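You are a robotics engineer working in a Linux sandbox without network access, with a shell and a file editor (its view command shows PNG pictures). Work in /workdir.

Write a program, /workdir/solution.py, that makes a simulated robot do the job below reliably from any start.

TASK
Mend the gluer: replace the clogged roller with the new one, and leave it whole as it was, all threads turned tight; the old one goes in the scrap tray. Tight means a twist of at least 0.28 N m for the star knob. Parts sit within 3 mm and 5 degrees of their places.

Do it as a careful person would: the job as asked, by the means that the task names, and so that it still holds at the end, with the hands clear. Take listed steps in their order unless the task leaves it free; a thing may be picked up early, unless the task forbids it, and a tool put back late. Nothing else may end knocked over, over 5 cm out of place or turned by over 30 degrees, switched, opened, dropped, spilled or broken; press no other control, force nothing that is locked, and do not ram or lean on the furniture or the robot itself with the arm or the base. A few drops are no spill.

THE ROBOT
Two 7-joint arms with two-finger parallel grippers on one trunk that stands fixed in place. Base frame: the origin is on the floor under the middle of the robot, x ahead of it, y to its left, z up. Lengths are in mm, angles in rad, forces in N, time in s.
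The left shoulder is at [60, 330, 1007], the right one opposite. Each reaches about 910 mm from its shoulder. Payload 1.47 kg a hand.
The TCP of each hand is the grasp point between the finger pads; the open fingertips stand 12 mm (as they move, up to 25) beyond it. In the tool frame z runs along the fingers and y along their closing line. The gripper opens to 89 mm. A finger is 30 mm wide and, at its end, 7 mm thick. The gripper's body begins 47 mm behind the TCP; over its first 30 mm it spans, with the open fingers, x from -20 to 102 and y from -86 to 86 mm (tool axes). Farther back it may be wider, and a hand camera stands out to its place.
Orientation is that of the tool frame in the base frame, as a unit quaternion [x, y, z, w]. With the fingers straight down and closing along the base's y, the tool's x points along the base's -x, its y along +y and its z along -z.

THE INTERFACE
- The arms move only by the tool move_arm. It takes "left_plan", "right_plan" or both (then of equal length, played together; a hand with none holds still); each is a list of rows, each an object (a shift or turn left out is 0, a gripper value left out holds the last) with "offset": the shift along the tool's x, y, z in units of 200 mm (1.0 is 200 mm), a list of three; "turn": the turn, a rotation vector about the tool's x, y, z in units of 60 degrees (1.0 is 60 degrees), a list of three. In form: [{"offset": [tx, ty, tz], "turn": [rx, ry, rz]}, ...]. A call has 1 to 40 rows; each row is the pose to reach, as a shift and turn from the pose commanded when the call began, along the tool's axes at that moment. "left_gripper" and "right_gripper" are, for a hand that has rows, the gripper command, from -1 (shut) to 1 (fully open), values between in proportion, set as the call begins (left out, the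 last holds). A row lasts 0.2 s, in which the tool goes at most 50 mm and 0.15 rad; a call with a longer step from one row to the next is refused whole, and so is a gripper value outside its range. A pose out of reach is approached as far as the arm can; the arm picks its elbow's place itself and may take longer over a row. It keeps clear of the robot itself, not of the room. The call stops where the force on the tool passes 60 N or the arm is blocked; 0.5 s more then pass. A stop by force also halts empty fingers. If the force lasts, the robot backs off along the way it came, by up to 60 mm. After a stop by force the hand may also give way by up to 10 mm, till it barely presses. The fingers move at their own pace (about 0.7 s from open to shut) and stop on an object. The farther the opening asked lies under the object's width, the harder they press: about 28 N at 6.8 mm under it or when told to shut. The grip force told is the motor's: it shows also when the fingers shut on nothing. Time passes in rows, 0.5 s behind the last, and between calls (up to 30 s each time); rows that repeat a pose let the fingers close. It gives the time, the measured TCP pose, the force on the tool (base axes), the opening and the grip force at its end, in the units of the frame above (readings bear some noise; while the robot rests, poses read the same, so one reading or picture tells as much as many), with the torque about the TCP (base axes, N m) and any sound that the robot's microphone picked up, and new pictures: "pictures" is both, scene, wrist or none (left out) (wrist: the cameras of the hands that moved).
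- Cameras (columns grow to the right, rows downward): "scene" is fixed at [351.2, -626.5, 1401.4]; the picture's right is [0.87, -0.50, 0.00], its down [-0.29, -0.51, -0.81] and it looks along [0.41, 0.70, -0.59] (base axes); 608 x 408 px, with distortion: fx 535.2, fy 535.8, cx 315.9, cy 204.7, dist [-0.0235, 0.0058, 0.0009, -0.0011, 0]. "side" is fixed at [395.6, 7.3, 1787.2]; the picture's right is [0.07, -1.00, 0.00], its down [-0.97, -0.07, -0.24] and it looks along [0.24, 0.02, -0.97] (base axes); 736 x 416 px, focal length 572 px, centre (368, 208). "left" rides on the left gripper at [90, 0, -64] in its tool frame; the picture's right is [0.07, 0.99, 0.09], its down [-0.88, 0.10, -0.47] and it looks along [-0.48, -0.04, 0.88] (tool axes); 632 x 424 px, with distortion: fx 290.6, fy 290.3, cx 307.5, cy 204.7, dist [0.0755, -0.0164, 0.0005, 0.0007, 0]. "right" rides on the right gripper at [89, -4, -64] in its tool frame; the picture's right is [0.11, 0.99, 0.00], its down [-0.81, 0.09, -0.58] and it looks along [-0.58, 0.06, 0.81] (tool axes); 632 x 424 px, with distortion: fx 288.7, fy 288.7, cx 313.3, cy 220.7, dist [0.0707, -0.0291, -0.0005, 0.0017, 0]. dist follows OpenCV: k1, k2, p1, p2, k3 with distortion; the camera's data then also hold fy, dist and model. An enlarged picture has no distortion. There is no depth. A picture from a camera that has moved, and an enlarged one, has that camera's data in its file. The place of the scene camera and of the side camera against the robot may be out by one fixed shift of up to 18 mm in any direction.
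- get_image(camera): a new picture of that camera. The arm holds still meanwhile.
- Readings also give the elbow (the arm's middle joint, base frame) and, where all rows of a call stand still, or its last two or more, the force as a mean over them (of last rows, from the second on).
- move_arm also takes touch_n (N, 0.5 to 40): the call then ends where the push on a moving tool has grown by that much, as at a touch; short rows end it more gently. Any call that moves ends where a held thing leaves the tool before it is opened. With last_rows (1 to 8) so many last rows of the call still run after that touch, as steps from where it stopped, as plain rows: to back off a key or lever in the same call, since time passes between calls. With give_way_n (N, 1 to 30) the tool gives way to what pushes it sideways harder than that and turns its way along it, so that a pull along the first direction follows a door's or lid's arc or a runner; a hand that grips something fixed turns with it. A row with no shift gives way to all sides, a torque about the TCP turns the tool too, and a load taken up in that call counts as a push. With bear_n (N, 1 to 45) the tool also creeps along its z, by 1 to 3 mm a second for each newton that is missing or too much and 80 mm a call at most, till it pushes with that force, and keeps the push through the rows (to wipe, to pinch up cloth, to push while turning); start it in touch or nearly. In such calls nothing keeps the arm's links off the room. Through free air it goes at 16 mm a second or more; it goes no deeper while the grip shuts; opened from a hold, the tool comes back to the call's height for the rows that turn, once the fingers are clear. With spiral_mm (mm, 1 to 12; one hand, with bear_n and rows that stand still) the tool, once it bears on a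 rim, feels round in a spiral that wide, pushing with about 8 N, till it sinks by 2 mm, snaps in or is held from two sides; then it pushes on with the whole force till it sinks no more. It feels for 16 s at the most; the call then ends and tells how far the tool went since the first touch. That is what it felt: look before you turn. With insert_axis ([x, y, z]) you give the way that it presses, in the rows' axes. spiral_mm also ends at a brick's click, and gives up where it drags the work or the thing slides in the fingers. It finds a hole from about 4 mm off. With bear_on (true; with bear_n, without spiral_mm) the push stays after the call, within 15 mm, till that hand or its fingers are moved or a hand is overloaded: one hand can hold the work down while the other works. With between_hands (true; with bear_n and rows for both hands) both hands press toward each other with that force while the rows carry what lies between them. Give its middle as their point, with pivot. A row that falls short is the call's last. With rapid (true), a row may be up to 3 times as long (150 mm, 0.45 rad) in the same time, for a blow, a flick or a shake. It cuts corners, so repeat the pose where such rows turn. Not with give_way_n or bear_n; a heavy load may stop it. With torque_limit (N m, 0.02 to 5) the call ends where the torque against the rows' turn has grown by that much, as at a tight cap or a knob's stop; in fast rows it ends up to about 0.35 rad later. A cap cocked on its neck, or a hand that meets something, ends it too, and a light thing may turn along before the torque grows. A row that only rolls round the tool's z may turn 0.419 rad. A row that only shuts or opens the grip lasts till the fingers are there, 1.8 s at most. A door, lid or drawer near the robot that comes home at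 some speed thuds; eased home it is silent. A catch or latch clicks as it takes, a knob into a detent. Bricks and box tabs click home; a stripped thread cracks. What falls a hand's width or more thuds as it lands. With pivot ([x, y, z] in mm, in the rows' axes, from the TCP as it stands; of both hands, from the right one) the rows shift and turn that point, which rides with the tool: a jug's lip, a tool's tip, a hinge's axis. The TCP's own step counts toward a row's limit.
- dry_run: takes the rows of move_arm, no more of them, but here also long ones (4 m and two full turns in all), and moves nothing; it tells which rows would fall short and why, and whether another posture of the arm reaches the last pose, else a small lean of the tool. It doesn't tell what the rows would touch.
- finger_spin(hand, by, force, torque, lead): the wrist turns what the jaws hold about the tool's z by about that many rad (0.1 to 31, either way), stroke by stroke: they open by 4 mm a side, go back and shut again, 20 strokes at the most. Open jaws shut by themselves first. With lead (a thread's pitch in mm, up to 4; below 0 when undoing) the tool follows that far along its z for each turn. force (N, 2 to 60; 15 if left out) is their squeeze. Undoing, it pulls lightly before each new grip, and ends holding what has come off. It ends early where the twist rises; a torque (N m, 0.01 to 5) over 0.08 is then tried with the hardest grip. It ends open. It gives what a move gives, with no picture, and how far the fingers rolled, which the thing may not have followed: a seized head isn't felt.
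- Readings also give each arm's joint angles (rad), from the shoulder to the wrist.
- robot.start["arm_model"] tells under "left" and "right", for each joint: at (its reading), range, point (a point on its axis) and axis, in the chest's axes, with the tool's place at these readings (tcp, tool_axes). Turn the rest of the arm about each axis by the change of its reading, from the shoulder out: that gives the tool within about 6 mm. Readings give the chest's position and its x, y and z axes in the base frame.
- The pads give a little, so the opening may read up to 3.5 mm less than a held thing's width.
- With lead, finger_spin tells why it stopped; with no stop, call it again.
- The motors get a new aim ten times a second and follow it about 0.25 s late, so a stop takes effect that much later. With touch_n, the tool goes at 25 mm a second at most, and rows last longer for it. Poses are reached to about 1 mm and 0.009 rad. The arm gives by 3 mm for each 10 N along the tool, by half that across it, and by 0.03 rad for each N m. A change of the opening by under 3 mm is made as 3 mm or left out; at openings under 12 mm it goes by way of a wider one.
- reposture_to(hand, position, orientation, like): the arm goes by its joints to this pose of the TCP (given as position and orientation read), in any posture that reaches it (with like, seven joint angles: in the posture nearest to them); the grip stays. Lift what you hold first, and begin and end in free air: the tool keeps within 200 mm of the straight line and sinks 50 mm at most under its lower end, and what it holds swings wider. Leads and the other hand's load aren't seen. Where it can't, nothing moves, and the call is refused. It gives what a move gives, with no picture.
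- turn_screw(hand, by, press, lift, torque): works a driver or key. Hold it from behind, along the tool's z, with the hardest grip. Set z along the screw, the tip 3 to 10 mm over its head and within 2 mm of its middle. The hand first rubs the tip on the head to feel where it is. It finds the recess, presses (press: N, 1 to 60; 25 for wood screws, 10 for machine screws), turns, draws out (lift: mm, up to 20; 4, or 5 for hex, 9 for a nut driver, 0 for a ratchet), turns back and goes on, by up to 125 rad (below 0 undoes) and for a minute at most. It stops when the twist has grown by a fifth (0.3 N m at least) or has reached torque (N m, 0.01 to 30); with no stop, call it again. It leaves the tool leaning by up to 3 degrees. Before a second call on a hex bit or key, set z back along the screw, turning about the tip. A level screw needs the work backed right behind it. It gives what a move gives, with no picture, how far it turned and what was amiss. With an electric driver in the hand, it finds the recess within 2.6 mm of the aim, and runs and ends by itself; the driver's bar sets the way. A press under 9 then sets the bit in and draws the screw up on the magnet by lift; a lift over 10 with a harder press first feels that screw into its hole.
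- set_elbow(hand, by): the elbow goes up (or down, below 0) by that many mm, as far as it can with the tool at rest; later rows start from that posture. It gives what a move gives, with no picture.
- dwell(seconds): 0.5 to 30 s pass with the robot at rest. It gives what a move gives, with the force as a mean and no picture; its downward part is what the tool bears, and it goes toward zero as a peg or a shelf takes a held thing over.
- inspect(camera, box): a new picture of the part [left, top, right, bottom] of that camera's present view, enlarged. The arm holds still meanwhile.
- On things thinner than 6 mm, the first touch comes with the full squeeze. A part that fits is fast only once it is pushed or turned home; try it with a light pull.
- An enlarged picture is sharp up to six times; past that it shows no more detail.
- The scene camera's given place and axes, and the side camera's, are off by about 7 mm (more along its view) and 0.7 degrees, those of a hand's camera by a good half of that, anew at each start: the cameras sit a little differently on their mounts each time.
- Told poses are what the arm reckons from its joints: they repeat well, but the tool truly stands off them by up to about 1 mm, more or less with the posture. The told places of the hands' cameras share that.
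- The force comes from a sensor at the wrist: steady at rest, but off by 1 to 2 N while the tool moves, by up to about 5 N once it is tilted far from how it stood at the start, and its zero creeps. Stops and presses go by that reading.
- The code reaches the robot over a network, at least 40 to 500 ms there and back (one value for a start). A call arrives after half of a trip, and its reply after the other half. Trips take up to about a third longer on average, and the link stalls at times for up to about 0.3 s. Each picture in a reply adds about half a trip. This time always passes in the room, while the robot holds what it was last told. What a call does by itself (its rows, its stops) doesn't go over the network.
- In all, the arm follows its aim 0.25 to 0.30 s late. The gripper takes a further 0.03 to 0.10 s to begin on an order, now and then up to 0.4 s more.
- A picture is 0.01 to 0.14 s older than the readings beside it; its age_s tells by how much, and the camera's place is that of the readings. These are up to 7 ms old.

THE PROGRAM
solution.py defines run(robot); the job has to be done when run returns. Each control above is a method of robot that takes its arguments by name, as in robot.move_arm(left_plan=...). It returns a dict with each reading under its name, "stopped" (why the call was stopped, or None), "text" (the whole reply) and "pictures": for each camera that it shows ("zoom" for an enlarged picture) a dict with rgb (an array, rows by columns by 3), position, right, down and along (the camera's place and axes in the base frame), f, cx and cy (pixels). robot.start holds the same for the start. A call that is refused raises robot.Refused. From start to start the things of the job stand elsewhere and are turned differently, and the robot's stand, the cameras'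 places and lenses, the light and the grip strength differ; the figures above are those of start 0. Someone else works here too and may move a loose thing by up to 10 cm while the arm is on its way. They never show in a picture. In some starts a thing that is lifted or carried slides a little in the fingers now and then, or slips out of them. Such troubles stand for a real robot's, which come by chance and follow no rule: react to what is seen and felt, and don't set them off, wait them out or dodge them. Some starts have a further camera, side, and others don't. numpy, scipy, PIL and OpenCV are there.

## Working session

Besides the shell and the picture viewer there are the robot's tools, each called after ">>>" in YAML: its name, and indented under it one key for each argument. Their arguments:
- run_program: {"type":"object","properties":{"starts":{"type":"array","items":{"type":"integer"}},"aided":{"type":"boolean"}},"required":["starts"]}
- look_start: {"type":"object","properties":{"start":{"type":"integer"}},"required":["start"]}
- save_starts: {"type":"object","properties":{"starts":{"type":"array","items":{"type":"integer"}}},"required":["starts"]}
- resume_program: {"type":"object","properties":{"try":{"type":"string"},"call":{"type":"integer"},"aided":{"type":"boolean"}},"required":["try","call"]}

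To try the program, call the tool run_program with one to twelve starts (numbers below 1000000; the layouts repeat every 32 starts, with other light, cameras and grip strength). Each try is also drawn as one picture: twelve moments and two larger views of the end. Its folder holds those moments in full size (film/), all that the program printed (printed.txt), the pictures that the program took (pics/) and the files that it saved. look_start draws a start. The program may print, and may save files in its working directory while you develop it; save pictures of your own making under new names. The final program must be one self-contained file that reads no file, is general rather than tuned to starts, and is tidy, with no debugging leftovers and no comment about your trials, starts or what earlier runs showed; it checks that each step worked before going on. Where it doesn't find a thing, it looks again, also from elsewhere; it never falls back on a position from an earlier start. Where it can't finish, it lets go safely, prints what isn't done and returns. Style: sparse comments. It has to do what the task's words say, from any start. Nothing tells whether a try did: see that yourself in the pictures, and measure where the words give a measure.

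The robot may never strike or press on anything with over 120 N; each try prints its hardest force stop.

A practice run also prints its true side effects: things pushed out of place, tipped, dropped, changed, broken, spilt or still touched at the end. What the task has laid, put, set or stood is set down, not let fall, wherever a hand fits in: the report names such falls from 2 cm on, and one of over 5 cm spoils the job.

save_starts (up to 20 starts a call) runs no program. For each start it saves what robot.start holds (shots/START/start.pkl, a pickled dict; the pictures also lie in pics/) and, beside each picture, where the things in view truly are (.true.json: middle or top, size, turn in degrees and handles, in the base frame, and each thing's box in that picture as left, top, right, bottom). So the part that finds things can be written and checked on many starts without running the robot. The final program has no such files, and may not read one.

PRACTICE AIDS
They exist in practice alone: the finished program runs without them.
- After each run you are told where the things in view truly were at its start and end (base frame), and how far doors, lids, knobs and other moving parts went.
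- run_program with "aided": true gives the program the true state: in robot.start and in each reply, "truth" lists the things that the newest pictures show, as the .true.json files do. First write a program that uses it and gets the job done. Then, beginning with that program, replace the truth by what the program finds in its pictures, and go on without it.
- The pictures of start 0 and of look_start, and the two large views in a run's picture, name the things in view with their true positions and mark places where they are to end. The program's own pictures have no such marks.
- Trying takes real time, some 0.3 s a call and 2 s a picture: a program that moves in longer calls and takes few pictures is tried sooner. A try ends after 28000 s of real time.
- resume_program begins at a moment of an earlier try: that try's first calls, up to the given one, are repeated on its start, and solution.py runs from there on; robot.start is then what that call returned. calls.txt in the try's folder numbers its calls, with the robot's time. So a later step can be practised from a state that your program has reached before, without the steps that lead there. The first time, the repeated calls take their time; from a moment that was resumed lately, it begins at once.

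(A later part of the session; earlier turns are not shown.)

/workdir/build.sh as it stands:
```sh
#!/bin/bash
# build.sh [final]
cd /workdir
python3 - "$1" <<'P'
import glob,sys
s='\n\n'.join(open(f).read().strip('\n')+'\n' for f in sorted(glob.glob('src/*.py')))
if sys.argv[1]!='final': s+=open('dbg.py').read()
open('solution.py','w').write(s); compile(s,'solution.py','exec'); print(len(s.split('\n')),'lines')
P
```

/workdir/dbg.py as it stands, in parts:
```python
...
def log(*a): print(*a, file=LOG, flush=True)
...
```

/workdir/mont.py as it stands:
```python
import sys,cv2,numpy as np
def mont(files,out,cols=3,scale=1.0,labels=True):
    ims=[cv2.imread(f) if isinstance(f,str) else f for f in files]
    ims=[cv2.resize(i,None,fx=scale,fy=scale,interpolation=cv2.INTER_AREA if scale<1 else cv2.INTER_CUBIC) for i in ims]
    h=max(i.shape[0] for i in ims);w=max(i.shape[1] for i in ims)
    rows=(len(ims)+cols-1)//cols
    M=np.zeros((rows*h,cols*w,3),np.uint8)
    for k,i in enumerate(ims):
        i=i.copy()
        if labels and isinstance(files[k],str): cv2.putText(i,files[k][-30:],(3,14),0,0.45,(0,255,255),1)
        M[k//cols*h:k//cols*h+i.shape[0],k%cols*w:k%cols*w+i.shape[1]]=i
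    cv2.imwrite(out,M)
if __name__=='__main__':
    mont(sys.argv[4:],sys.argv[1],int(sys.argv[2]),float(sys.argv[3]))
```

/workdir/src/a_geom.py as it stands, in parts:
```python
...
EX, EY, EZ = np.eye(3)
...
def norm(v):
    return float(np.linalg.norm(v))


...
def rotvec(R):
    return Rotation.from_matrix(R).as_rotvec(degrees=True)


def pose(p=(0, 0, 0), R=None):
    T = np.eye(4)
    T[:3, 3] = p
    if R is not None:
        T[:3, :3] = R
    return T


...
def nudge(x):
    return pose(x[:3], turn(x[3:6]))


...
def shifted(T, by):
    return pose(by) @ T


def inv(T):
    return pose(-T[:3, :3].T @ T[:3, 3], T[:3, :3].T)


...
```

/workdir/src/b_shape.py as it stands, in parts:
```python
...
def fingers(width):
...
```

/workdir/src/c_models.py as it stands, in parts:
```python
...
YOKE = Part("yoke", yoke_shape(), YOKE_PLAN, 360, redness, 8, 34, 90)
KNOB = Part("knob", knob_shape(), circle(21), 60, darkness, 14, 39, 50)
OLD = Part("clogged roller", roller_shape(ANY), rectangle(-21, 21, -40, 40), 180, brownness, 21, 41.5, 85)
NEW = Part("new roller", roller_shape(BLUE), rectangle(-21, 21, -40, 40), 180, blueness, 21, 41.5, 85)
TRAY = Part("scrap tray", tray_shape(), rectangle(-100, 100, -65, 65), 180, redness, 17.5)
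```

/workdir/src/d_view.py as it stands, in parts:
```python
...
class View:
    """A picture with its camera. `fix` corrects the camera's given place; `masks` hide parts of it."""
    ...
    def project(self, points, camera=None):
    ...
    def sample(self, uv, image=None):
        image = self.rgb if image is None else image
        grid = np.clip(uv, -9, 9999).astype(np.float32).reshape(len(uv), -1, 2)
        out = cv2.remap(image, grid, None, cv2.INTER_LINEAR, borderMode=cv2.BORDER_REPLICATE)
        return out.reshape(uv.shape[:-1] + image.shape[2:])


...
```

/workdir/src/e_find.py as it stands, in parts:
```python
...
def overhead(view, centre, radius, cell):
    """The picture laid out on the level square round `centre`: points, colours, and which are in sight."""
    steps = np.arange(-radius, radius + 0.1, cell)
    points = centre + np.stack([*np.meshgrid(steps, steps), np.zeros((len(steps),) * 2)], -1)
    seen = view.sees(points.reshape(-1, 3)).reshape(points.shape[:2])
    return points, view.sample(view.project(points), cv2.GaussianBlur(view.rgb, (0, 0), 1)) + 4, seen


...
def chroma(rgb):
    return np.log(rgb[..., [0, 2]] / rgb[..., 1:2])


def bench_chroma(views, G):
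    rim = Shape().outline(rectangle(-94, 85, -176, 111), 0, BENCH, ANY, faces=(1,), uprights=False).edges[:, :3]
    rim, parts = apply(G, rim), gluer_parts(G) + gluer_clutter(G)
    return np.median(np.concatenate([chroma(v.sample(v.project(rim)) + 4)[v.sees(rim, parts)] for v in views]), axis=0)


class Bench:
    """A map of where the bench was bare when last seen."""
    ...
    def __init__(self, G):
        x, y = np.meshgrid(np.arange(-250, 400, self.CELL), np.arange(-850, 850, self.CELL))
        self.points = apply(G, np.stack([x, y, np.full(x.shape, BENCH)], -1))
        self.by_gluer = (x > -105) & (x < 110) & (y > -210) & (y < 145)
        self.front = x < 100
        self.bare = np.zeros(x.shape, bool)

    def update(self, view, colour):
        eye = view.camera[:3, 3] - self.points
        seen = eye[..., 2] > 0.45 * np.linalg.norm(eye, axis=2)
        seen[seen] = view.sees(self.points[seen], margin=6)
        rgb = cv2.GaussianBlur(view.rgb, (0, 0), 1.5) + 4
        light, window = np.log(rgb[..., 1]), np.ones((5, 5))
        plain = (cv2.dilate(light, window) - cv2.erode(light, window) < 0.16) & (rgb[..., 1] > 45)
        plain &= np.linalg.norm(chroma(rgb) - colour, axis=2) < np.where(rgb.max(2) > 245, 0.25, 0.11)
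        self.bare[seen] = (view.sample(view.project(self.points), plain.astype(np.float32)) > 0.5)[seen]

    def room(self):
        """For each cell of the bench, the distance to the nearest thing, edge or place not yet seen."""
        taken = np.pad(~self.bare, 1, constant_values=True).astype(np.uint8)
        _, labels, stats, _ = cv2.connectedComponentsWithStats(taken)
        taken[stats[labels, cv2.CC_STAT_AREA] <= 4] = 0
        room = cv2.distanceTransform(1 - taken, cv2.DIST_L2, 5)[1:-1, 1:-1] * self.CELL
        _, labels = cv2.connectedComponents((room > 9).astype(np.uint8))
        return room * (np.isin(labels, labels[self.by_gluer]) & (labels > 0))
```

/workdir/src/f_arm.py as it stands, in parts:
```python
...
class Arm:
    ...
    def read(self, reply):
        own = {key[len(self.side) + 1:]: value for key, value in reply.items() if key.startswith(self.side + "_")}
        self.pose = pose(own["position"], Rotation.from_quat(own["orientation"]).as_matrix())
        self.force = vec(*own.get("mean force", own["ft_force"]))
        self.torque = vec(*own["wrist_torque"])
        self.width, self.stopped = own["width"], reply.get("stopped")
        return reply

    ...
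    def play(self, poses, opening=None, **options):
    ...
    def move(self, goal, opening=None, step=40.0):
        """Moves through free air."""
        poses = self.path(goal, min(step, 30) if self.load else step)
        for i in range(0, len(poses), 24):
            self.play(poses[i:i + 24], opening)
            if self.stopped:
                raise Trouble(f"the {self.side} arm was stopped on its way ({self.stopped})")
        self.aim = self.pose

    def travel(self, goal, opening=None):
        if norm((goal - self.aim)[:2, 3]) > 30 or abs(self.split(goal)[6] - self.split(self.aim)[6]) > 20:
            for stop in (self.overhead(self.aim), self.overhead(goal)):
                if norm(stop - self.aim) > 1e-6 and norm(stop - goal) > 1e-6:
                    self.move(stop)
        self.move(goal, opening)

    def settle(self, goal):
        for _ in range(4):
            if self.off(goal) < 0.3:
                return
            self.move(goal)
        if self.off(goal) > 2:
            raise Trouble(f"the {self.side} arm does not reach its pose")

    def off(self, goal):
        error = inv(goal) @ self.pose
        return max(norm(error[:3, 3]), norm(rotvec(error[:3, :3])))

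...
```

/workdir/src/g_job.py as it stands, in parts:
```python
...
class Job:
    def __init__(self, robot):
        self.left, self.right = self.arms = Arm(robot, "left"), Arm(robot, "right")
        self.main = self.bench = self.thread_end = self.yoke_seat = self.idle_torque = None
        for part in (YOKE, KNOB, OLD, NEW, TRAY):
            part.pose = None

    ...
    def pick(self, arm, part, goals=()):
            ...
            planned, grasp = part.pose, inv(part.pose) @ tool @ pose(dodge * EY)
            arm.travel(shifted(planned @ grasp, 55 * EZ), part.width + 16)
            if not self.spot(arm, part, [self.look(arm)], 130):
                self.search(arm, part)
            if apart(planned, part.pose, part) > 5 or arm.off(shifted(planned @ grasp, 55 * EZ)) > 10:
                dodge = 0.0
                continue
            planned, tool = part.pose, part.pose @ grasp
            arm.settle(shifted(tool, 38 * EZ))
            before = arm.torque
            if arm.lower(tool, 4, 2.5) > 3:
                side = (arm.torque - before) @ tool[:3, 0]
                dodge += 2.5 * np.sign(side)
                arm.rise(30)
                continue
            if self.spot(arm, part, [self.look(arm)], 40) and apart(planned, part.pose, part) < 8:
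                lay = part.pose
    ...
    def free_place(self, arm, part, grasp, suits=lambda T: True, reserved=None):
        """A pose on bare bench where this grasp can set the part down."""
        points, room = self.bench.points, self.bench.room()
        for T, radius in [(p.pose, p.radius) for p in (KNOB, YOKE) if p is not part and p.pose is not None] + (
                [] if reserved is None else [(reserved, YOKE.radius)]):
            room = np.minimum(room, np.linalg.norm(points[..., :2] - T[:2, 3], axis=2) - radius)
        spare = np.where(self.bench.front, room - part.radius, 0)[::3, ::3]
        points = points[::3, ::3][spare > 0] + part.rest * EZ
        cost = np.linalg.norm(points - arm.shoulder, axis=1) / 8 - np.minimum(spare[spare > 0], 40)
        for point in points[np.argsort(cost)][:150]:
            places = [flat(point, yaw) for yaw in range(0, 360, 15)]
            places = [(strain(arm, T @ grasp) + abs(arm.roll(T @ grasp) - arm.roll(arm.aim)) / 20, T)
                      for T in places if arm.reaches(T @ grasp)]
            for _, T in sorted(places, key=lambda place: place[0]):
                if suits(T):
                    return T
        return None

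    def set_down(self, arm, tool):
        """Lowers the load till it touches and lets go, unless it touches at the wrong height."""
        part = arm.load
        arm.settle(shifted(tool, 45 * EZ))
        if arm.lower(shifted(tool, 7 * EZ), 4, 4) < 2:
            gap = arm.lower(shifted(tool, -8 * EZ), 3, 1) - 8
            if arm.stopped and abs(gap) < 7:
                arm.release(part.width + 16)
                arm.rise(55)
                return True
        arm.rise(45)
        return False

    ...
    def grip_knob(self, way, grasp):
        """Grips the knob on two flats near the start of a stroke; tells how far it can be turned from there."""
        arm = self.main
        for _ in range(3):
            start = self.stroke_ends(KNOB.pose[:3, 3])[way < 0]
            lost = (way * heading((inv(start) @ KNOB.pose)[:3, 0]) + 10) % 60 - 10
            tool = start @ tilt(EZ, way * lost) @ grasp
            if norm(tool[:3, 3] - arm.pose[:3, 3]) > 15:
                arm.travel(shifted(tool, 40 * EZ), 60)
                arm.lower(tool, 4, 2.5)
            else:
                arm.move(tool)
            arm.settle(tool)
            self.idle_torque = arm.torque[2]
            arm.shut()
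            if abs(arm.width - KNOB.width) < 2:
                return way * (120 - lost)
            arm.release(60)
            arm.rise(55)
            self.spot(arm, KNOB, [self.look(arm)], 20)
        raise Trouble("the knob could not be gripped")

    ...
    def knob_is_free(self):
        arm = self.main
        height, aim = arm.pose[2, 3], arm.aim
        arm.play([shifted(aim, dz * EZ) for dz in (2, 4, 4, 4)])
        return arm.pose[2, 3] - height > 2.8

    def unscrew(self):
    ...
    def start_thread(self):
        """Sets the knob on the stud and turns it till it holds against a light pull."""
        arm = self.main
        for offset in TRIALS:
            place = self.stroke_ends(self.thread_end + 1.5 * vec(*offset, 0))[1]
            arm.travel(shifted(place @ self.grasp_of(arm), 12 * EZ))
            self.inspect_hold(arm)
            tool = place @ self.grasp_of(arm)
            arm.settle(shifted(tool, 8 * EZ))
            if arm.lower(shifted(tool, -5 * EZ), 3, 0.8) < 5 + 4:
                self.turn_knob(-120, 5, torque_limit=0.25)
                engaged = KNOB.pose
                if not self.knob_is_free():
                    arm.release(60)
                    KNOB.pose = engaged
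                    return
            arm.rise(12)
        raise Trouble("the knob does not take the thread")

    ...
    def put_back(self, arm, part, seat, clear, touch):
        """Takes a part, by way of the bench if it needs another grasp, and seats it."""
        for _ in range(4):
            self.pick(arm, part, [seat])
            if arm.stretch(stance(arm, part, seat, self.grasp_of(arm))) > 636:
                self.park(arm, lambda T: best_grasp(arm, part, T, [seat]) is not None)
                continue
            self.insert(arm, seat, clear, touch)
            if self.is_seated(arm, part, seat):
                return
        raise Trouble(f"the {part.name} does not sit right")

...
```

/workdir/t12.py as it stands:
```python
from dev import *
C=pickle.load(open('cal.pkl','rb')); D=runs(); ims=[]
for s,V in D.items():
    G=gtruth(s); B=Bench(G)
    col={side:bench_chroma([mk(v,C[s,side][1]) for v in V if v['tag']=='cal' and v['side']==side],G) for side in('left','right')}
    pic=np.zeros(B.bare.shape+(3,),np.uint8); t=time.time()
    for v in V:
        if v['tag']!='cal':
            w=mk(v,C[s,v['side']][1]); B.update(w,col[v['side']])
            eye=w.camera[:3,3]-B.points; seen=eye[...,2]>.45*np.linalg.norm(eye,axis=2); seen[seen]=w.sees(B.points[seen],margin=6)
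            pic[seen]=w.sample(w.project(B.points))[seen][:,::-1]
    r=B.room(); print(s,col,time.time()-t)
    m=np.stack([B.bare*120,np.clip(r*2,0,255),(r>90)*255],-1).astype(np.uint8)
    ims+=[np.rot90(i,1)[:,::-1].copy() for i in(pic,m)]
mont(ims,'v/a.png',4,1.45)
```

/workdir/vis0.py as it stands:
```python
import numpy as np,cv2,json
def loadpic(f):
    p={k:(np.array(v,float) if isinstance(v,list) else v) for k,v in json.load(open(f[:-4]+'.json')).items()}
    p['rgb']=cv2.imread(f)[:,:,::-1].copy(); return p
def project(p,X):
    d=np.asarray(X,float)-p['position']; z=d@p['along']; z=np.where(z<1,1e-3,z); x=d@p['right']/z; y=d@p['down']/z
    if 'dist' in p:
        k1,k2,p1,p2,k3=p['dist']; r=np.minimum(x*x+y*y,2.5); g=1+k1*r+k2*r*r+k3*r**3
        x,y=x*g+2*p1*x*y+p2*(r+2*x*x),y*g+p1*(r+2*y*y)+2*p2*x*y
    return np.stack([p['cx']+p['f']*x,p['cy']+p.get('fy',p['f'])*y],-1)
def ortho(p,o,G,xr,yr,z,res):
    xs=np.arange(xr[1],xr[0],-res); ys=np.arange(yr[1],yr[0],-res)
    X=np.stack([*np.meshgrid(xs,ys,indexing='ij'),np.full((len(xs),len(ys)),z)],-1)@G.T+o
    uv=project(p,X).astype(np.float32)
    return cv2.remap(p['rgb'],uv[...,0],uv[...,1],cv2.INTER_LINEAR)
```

```bash
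cd /workdir && grep -n "turn_knob  by\|knob_is_free" runs/014_start0/log.txt | cut -c1-150 | tail -8;  cut -c1-220 runs/014_start0/log.txt | tail -62 | head -48; cat >> dev.py <<'E'
def loadviews(run):
    out=[]
    for d in pickle.load(open(f'runs/{run}/views.pkl','rb')):
        g=d['given']; pic=dict(rgb=cv2.imdecode(d['jpg'],1),position=g[:3,3],right=g[:3,0],down=g[:3,1],along=g[:3,2],f=d['focal'][0],fy=d['focal'][1],cx=d['centre'][0],cy=d['centre'][1],dist=d['dist'])
        d['view']=View(pic,d['fix'],[(fingers(d['w']),d['tool'])]); d['bgr']=pic['rgb'][:,:,::-1].copy(); out.append(d)
    return out
PARTS={p.name:p for p in (YOKE,KNOB,OLD,NEW,TRAY)}
def sheet(run,ns,out='v/a.png',cols=3,scale=1):
    V={d['n']:d for d in loadviews(run)}; ims=[]
    for n in ns:
        im=V[n]['bgr'].copy(); cv2.putText(im,'%d %s'%(n,V[n]['who'][10:]),(3,14),0,.45,(0,255,255)); ims.append(im)
    mont(ims,out,cols,scale)
E
python3 -c "
from dev import *
V=loadviews('014_start0'); print([(d['n'],d['who'][10:]) for d in V][-12:])
"
```

```text
171:      >> turn_knob  by 119.7 knob [42.48, -0.41, 28.38] twist -0.02 [] cpu 0.0
172:156  335.9 l knob_is_free<unscrew<knob_off              [42.6 -0.3 47.8] roll 240 lean 0 st 608 q7 0.9 w 39.2 f [ 0.9 -0.9 -7.1] tq -0.01 -0.11 -0
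181:      >> turn_knob  by 119.8 knob [42.33, -0.44, 28.8] twist 0.01 [] cpu 0.0
182:165  354.4 l knob_is_free<unscrew<knob_off              [42.2 -0.3 48.7] roll 240 lean 0 st 607 q7 0.9 w 39.2 f [ 1.3 -0.8 -5.6] tq 0.05 -0.09 0.0
190:      >> turn_knob  by 120.2 knob [42.41, -0.43, 29.21] twist -0.01 [] cpu 0.0
191:173  372.0 l knob_is_free<unscrew<knob_off              [42.6 -0.8 52.6] roll 240 lean 0 st 606 q7 0.9 w 39.5 f [-0.2  0.  -0.1] tq 0.00 -0.01 0.0
200:      >> turn_knob  by 120.0 knob [42.35, -0.59, 29.63] twist 0.01 [] cpu 0.0
201:182  390.4 l knob_is_free<unscrew<knob_off              [41.6 -0.2 53.9] roll 240 lean 1 st 604 q7 0.9 w 39.2 f [-0.3 -0.2 -0.2] tq 0.04 -0.06 0.0
171  365.9 l still<shut<grip_knob<unscrew               [42.4 -0.4 49.8] roll 120 lean 0 st 606 q7 -1.1 w 39.5 f [-2.2  0.6  1.6] tq -0.03 -0.18 0.01
172  370.4 l turn_knob<unscrew<knob_off                 [42.4 -0.5 50.1] roll 240 lean 0 st 606 q7 0.9 w 39.5 f [-0.   0.3  3.3] tq 0.07 0.00 -0.01
      >> turn_knob  by 120.2 knob [42.41, -0.43, 29.21] twist -0.01 [] cpu 0.0
173  372.0 l knob_is_free<unscrew<knob_off              [42.6 -0.8 52.6] roll 240 lean 0 st 606 q7 0.9 w 39.5 f [-0.2  0.  -0.1] tq 0.00 -0.01 0.00
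174  374.0 l still<release<unscrew<knob_off             [42.7 -0.8 52.7] roll 240 lean 0 st 607 q7 0.9 w 60.5 f [-0.2 -0.   0.2] tq 0.00 -0.01 -0.01
175  378.4 l move<grip_knob<unscrew<knob_off            [43.2 -0.7 49.6] roll 120 lean 0 st 605 q7 -1.1 w 60.5 f [-0.2 -0.3  0.1] tq 0.04 -0.03 0.00
176  379.4 l move<settle<grip_knob<unscrew              [41.6 -0.6 48.5] roll 120 lean 0 st 606 q7 -1.1 w 60.5 f [-0.2 -0.2  0.3] tq 0.03 -0.03 -0.01
177  380.3 l move<settle<grip_knob<unscrew              [43.1 -0.2 49.9] roll 120 lean 0 st 608 q7 -1.1 w 60.5 f [-0.2  0.1  0. ] tq 0.00 -0.02 0.00
178  381.3 l move<settle<grip_knob<unscrew              [41.6 -0.6 48.6] roll 120 lean 0 st 606 q7 -1.1 w 60.5 f [-0.4 -0.1  0.4] tq 0.01 -0.05 0.00
179  382.3 l move<settle<grip_knob<unscrew              [43.2 -0.2 49.5] roll 120 lean 0 st 608 q7 -1.1 w 60.5 f [-0.3 -0.2  0.3] tq 0.03 -0.05 -0.01
180  384.3 l still<shut<grip_knob<unscrew               [43.  -0.3 49.6] roll 120 lean 0 st 608 q7 -1.1 w 39.2 f [-0.5 -0.1  0.5] tq 0.01 -0.04 0.00
181  388.9 l turn_knob<unscrew<knob_off                 [41.7 -0.2 50.3] roll 240 lean 1 st 602 q7 0.9 w 39.2 f [ 2.7 -1.7  0.2] tq -0.03 -0.12 0.00
      >> turn_knob  by 120.0 knob [42.35, -0.59, 29.63] twist 0.01 [] cpu 0.0
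182  390.4 l knob_is_free<unscrew<knob_off              [41.6 -0.2 53.9] roll 240 lean 1 st 604 q7 0.9 w 39.2 f [-0.3 -0.2 -0.2] tq 0.04 -0.06 0.01
183  391.4 l still<look<look<look                       [41.6 -0.2 54. ] roll 240 lean 1 st 604 q7 0.9 w 39.2 f [-0.3 -0.2 -0.2] tq 0.05 -0.03 0.00
      >> inspect_hold knob True hold [-0.  -0.1 20.7] at [676.5  63.6 855.6] yaw -143.8 tilt 0.7 ERR [-0.5  0.6 -0.4] -0.8 (tilt 0 age 0) [0.68] cpu 0.0
184  393.1 l move<rise<unscrew<knob_off                 [41.2  0.1 89.3] roll 240 lean 1 st 611 q7 0.9 w 39.2 f [-0.3 -0.2 -0.3] tq 0.04 -0.05 0.00
      >> free_place yoke [  4.9 500.7 -72.4] room 135 [] cpu 0.0
      >> free_place knob [-190.3  441.4  -66.4] room 60 [] cpu 0.0
185  397.3 l move<travel<park<knob_off                  [-191.3  440.5   86.4] roll 261 lean 2 st 401 q7 1.4 w 39.2 f [-0.2 -0.2 -0.2] tq 0.03 -0.03 0.00
186  398.3 l still<look<look<look                       [-190.8  440.4   86.6] roll 261 lean 2 st 401 q7 1.4 w 39.2 f [-0.3 -0.2 -0.3] tq 0.03 -0.04 0.00
      >> inspect_hold knob True hold [ 0.1 -0.3 20.6] at [473.8 519.3 888.3] yaw -75.0 tilt 0.5 ERR [-0.2  0.3 -0.7] -1.0 (tilt 1 age 0) [0.79] cpu 0.0
      >> free_place knob [-189.5  666.4  -66.4] room 63 [] cpu 0.0
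187  400.9 l move<travel<park<knob_off                  [-187.3  665.7   84.6] roll 271 lean 1 st 537 q7 1.3 w 39.2 f [-0.1 -0.3  0. ] tq 0.06 -0.02 0.00
188  401.9 l still<look<look<look                       [-188.4  665.7   85.1] roll 272 lean 1 st 536 q7 1.3 w 39.2 f [-0.3 -0.1 -0.1] tq 0.00 -0.04 0.00
      >> inspect_hold knob True hold [ 0.  -0.3 21. ] at [491.2 743.7 886.4] yaw -45.3 tilt 0.6 ERR [-0.8 -0.3 -0.6] -0.3 (tilt 1 age 0) [0.81] cpu 0.0
      >> free_place knob None [] cpu 0.0
189  403.0 l move<travel<scan<park                      [-188.4  665.7   84.9] roll 272 lean 1 st 535 q7 1.3 w 39.2 f [-0.2 -0.1 -0.2] tq 0.02 -0.02 -0.01
190  408.6 l move<travel<scan<park                      [-37.1 341.6 151.8] roll 143 lean 0 st 535 q7 -0.7 w 39.2 f [-0.3 -0.1 -0.6] tq 0.02 -0.05 0.00
191  410.6 l move<travel<scan<park                      [  1.3 261.1 169.2] roll 110 lean 0 st 568 q7 -1.3 w 39.2 f [-0.2 -0.1 -0.1] tq 0.02 -0.03 0.01
192  411.6 l still<look<look<look                       [  1.1 260.7 169.3] roll 110 lean 0 st 568 q7 -1.3 w 39.2 f [-0.3 -0.1 -0.1] tq 0.01 -0.04 0.01
193  414.3 l move<travel<scan<park                      [ -8.4 514.8 166.9] roll 130 lean 2 st 610 q7 -1.0 w 39.2 f [-0.3 -0.4 -0.1] tq 0.03 -0.05 0.00
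194  415.3 l still<look<look<look                       [ -9.1 515.6 166.5] roll 130 lean 2 st 610 q7 -1.0 w 39.2 f [-0.4 -0.2 -0.2] tq 0.03 -0.04 0.01
195  418.8 l move<travel<scan<park                      [ -8.4 516.8 167.5] roll 50 lean 2 st 613 q7 -2.3 w 39.2 f [-0.4  0.  -0.1] tq 0.00 -0.06 0.01
196  419.8 l still<look<look<look                       [ -8.4 516.9 168.1] roll 50 lean 2 st 613 q7 -2.3 w 39.2 f [-0.4 -0.1 -0.2] tq 0.02 -0.07 0.01
      >> free_place knob [-190.3  441.4  -66.4] room 60 [] cpu 0.0
197  422.3 l move<travel<park<knob_off                  [-190.5  442.3   84.3] roll 51 lean 1 st 413 q7 -2.3 w 39.2 f [-0.6 -0.3 -0.2] tq 0.05 -0.09 0.01
198  423.3 l still<look<look<look                       [-190.1  442.6   84.4] roll 51 lean 1 st 414 q7 -2.3 w 39.2 f [-0.5 -0.2 -0.1] tq 0.05 -0.07 0.00
      >> inspect_hold knob True hold [ 0.1 -0.1 20.6] at [474.4 520.5 886.1] yaw 74.8 tilt 0.2 ERR [-0.6 -0.5  0.1] -1.2 (tilt 1 age 0) [0.79] cpu 0.0
      >> free_place knob [-189.9  561.4  -66.4] room 60 [] cpu 0.0
199  424.5 l move<travel<park<knob_off                  [-190.   442.6   85.5] roll 51 lean 1 st 414 q7 -2.3 w 39.2 f [-0.4 -0.1 -0.1] tq 0.03 -0.06 0.00
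200  426.1 l move<travel<park<knob_off                  [-189.6  562.3   85.7] roll 54 lean 1 st 477 q7 -2.3 w 39.2 f [-0.2  0.   0. ] tq 0.01 -0.04 0.01
201  427.1 l still<look<look<look                       [-189.8  561.8   85.2] roll 54 lean 1 st 476 q7 -2.3 w 39.2 f [-0.4 -0.1 -0.2] tq 0.04 -0.05 0.00
      >> inspect_hold knob True hold [ 0.3  0.1 20.5] at [482.5 639.3 887. ] yaw 89.9 tilt 0.2 ERR [-0.5  0.3 -0. ] -1.1 (tilt 1 age 0) [0.79] cpu 0.0
      >> free_place knob [-40.2 470.9 -66.4] room 90 [] cpu 0.0
202  430.1 l move<travel<park<withdraw                  [-40.6 471.   84.3] roll 55 lean 1 st 553 q7 -2.3 w 39.2 f [-0.6 -0.1 -0.4] tq 0.02 -0.08 0.01
203  431.8 l still<look<look<look                       [-39.8 470.8  83.9] roll 56 lean 1 st 553 q7 -2.3 w 39.2 f [-0.4 -0.1 -0.2] tq 0.03 -0.08 0.01
      >> inspect_hold knob True hold [ 0.2 -0.1 20.7] at [626.2 538.6 885.5] yaw 75.3 tilt 0.3 ERR [ 0.2 -0.4 -0.5] -0.7 (tilt 1 age 0) [0.74] cpu 0.0
[(31, 'prepare'), (33, 'prepare'), (35, 'prepare'), (183, 'ct_hold<unscrew<knob_off'), (186, 'ct_hold<park<knob_off'), (188, 'ct_hold<park<knob_off'), (192, 'park<knob_off'), (194, 'park<knob_off'), (196, 'park<knob_off'), (198, 'ct_hold<park<knob_off'), (201, 'ct_hold<park<knob_off'), (203, 'ct_hold<park<withdraw')]
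```

```bash
cd /workdir && cat > t13.py <<'E'
from dev import *
V=loadviews(sys.argv[1]); G=V[-1]['G']; ims=[]
col={s:bench_chroma([d['view'] for d in V if 'calibrate' in d['who'] and d['side']==s],G) for s in('left','right')}
B=Bench(G)
for d in V:
    if 'calibrate' in d['who'] or 'find_gluer' in d['who']: continue
    v=d['view']
    if d['load']: p=PARTS[d['load']]; v.masks.append((p.envelope,d['tool']@d['hold']))
    B.update(v,col[d['side']])
    if str(d['n']) in sys.argv[2:]:
        r=B.room(); m=np.stack([B.bare*160,np.clip(r*2,0,255),(r>90)*255],-1).astype(np.uint8)
        ims+=[d['bgr'],cv2.resize(np.rot90(m,1)[:,::-1].copy(),None,fx=2,fy=2,interpolation=0)]
mont(ims,'v/a.png',4,.72)
E
python3 t13.py 014_start0 31 33 35 186
```

```text
(no output)
```

View /workdir/v/a.png

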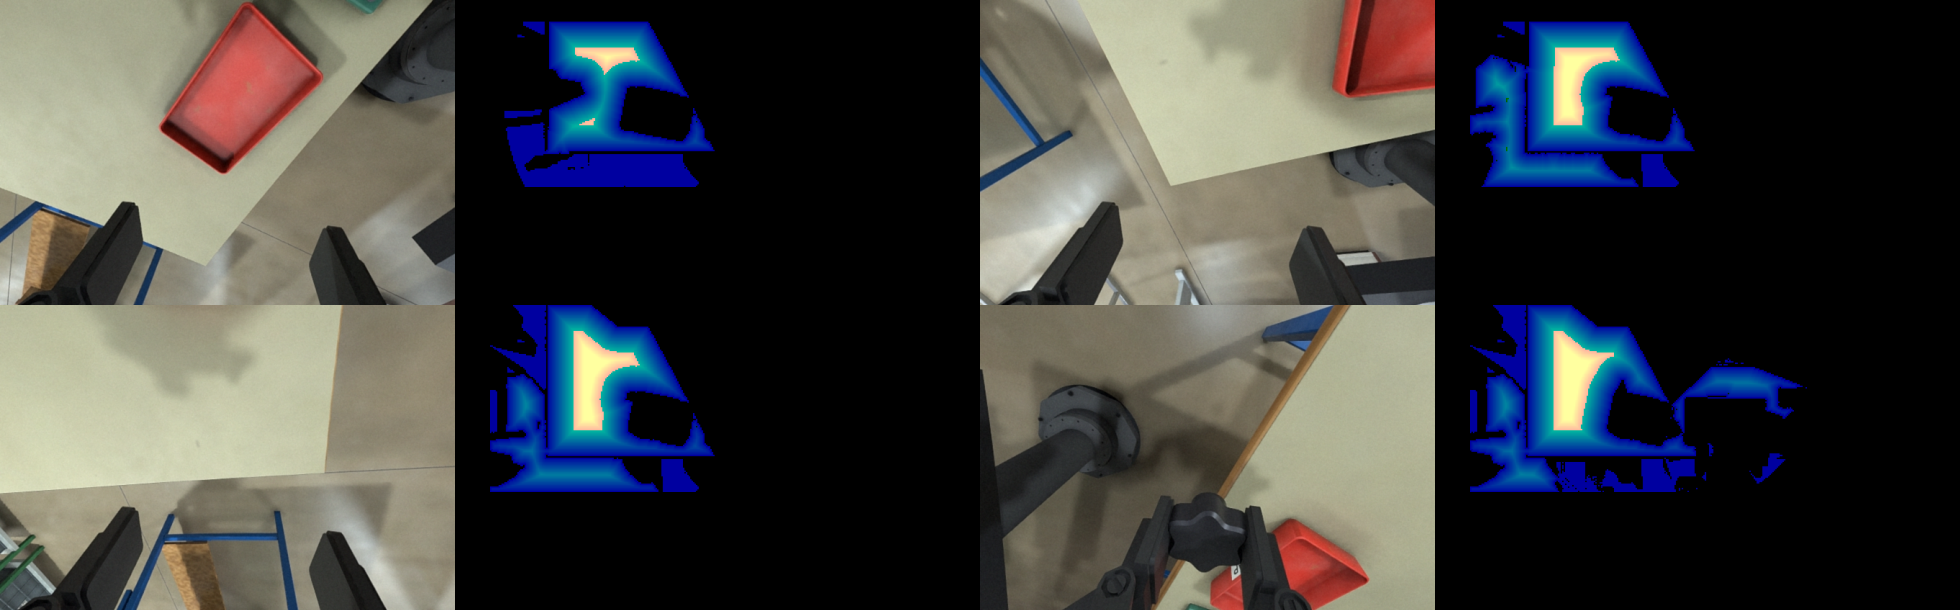

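```bash
cd /workdir && python3 - <<'E'
s=open('src/e_find.py').read()
s=s.replace('''        self.front = x < 100
        self.bare = np.zeros(x.shape, bool)
''','''        self.in_line = (x > -75) & (x < 110)
        self.bare, self.votes = np.zeros(x.shape, bool), np.zeros(x.shape, int)
''')
a=s.index("        rgb = cv2.GaussianBlur(view.rgb, (0, 0), 1.5) + 4\n        light"); b=s.index("    def room(self)")
s=s[:a]+'''        rgb = cv2.GaussianBlur(view.rgb, (0, 0), 1.5) + 4
        tint = cv2.GaussianBlur(chroma(rgb), (0, 0), 1.5)
        change = cv2.morphologyEx(np.dstack([np.log(rgb[..., 1]), tint]), cv2.MORPH_GRADIENT, np.ones((5, 5)))
        plain = (change < (0.16, 0.035, 0.05)).all(2) & (rgb[..., 1] > 45)
        plain &= np.linalg.norm(tint - colour, axis=2) < np.where(rgb.max(2) > 245, 0.25, 0.11)
        bare = view.sample(view.project(self.points), plain.astype(np.float32)) > 0.5
        self.votes[seen] = np.clip(self.votes + 2 * bare - 1, -1, 2)[seen]
        self.bare[seen] = (bare & (self.votes > 0))[seen]

'''+s[b:]
open('src/e_find.py','w').write(s)
s=open('src/g_job.py').read()
s=s.replace("self.bench.front","self.bench.in_line").replace("cost = np.linalg.norm(points - arm.shoulder, axis=1) / 8","cost = np.linalg.norm(points - arm.gluer[:3, 3], axis=1) / 6").replace("np.argsort(cost)][:150]","np.argsort(cost)]")
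s=s.replace('''            arm.settle(tool)
            self.idle_torque''','''            self.idle_torque''')
s=s.replace('''        height, aim = arm.pose[2, 3], arm.aim
        arm.play([shifted(aim, dz * EZ) for dz in (2, 4, 4, 4)])
        return arm.pose[2, 3] - height > 2.8
''','''        height, aim = arm.pose[2, 3], arm.aim
        arm.play([shifted(aim, dz * EZ) for dz in (2.5, 5, 5, 5)])
        return arm.pose[2, 3] - height > 1.5 and arm.force[2] > self.idle_force - 2.5
''').replace("self.idle_torque = arm.torque[2]","self.idle_force, self.idle_torque = arm.force[2], arm.torque[2]").replace("self.yoke_seat = self.idle_torque = None","self.yoke_seat = self.idle_force = self.idle_torque = None")
s=s.replace('''            arm.settle(shifted(tool, 8 * EZ))
''','''            arm.settle(shifted(tool, 8 * EZ))
            self.idle_force = arm.force[2]
''')
s=s.replace("arm.settle(shifted(tool, 38 * EZ))","arm.move(shifted(tool, 38 * EZ))").replace("arm.settle(shifted(tool, 45 * EZ))","arm.move(shifted(tool, 45 * EZ))")
open('src/g_job.py','w').write(s)
s=open('src/f_arm.py').read()
s=s.replace('''({self.stopped})")
        self.aim = self.pose
''','''({self.stopped})")
        drift = inv(self.aim) @ self.pose
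        self.aim = self.aim @ nudge(np.r_[drift[:3, 3], rotvec(drift[:3, :3])] * (0.5 if self.off(goal) < 3 else 1))
''').replace('''        for _ in range(4):
            if self.off(goal) < 0.3:
                return
            self.move(goal)
        if self.off(goal) > 2:''','''        for _ in range(4):
            self.move(goal)
            if self.off(goal) < 0.6:
                return
        if self.off(goal) > 2.5:''')
s=s.replace('''                if norm(stop - self.aim) > 1e-6 and norm(stop - goal) > 1e-6:''','''                if norm(stop - self.aim) > 4 and norm(stop - goal) > 4:''')
s=s.replace('''            for stop in (self.overhead(self.aim), self.overhead(goal)):
''','''            for stop in (self.overhead(self.aim), self.overhead(goal)):
''')
open('src/f_arm.py','w').write(s)
E
python3 t13.py 014_start0 31 33 35 186; cp v/a.png v/b.png; python3 t12.py >/dev/null; ./build.sh
```

```text
1327 lines
```

View /workdir/v/a.png

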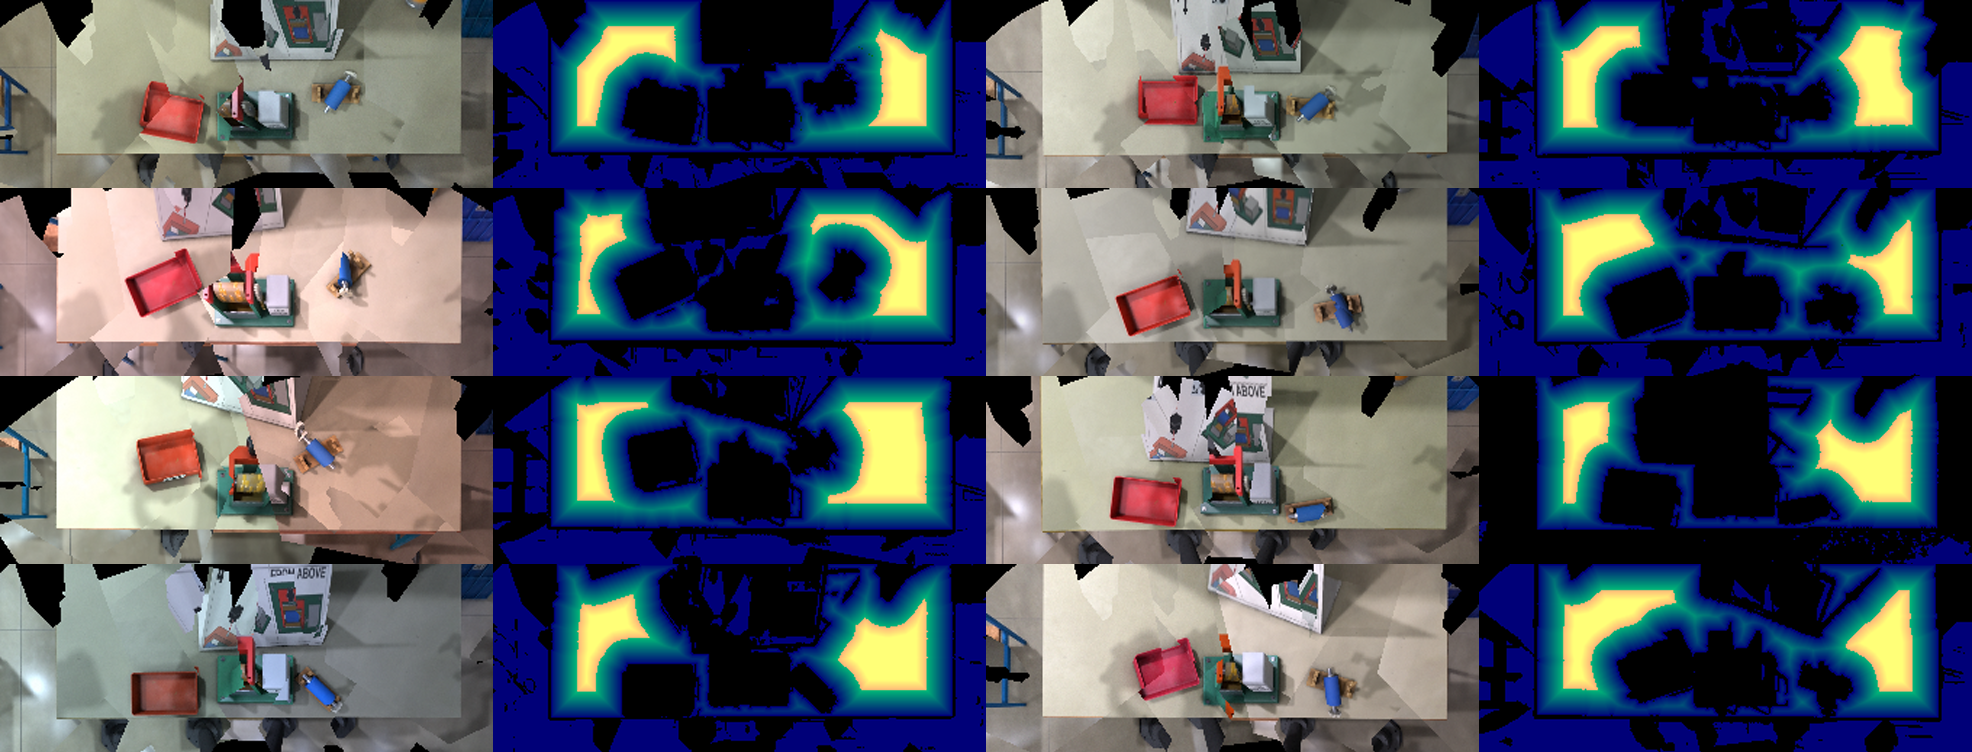

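>>> run_program:
  starts: [0]
  aided: true

```text
start 0: the program ran to its end; ended at 405 s after 159 calls; force stops 0; side effects: none; picture: runs/015_start0/film.png
truly, at the start (base frame, mm): roller middle [696.0, -246.0, 768.0], turned -38.0 degrees; bearing yoke middle [635.0, 66.0, 822.0], turned -94.0 degrees; star knob middle [677.0, 63.0, 845.0], turned -130.0 degrees; clogged roller middle [614.0, 63.0, 806.0], turned -94.0 degrees; cem scrap top [660.0, 324.0, 744.0], turned -105.0 degrees; scrap tray middle [660.0, 324.0, 758.0], turned -105.0 degrees
truly, at the end (base frame, mm): roller middle [696.0, -246.0, 768.0], turned -38.0 degrees; bearing yoke middle [635.0, 66.0, 822.0], turned -94.0 degrees; star knob middle [731.0, 532.0, 754.0], turned -150.0 degrees; clogged roller middle [614.0, 63.0, 806.0], turned -94.0 degrees; cem scrap top [660.0, 324.0, 744.0], turned -105.0 degrees; scrap tray middle [660.0, 324.0, 758.0], turned -105.0 degrees; roller cradle middle [689.0, -246.0, 758.0], turned -95.0 degrees
Stopped: there is no free place for the knob. Not done: take the knob off, take the yoke off, scrap the clogged roller, fit the new roller, put the yoke back, turn the knob tight, check the gluer.
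```

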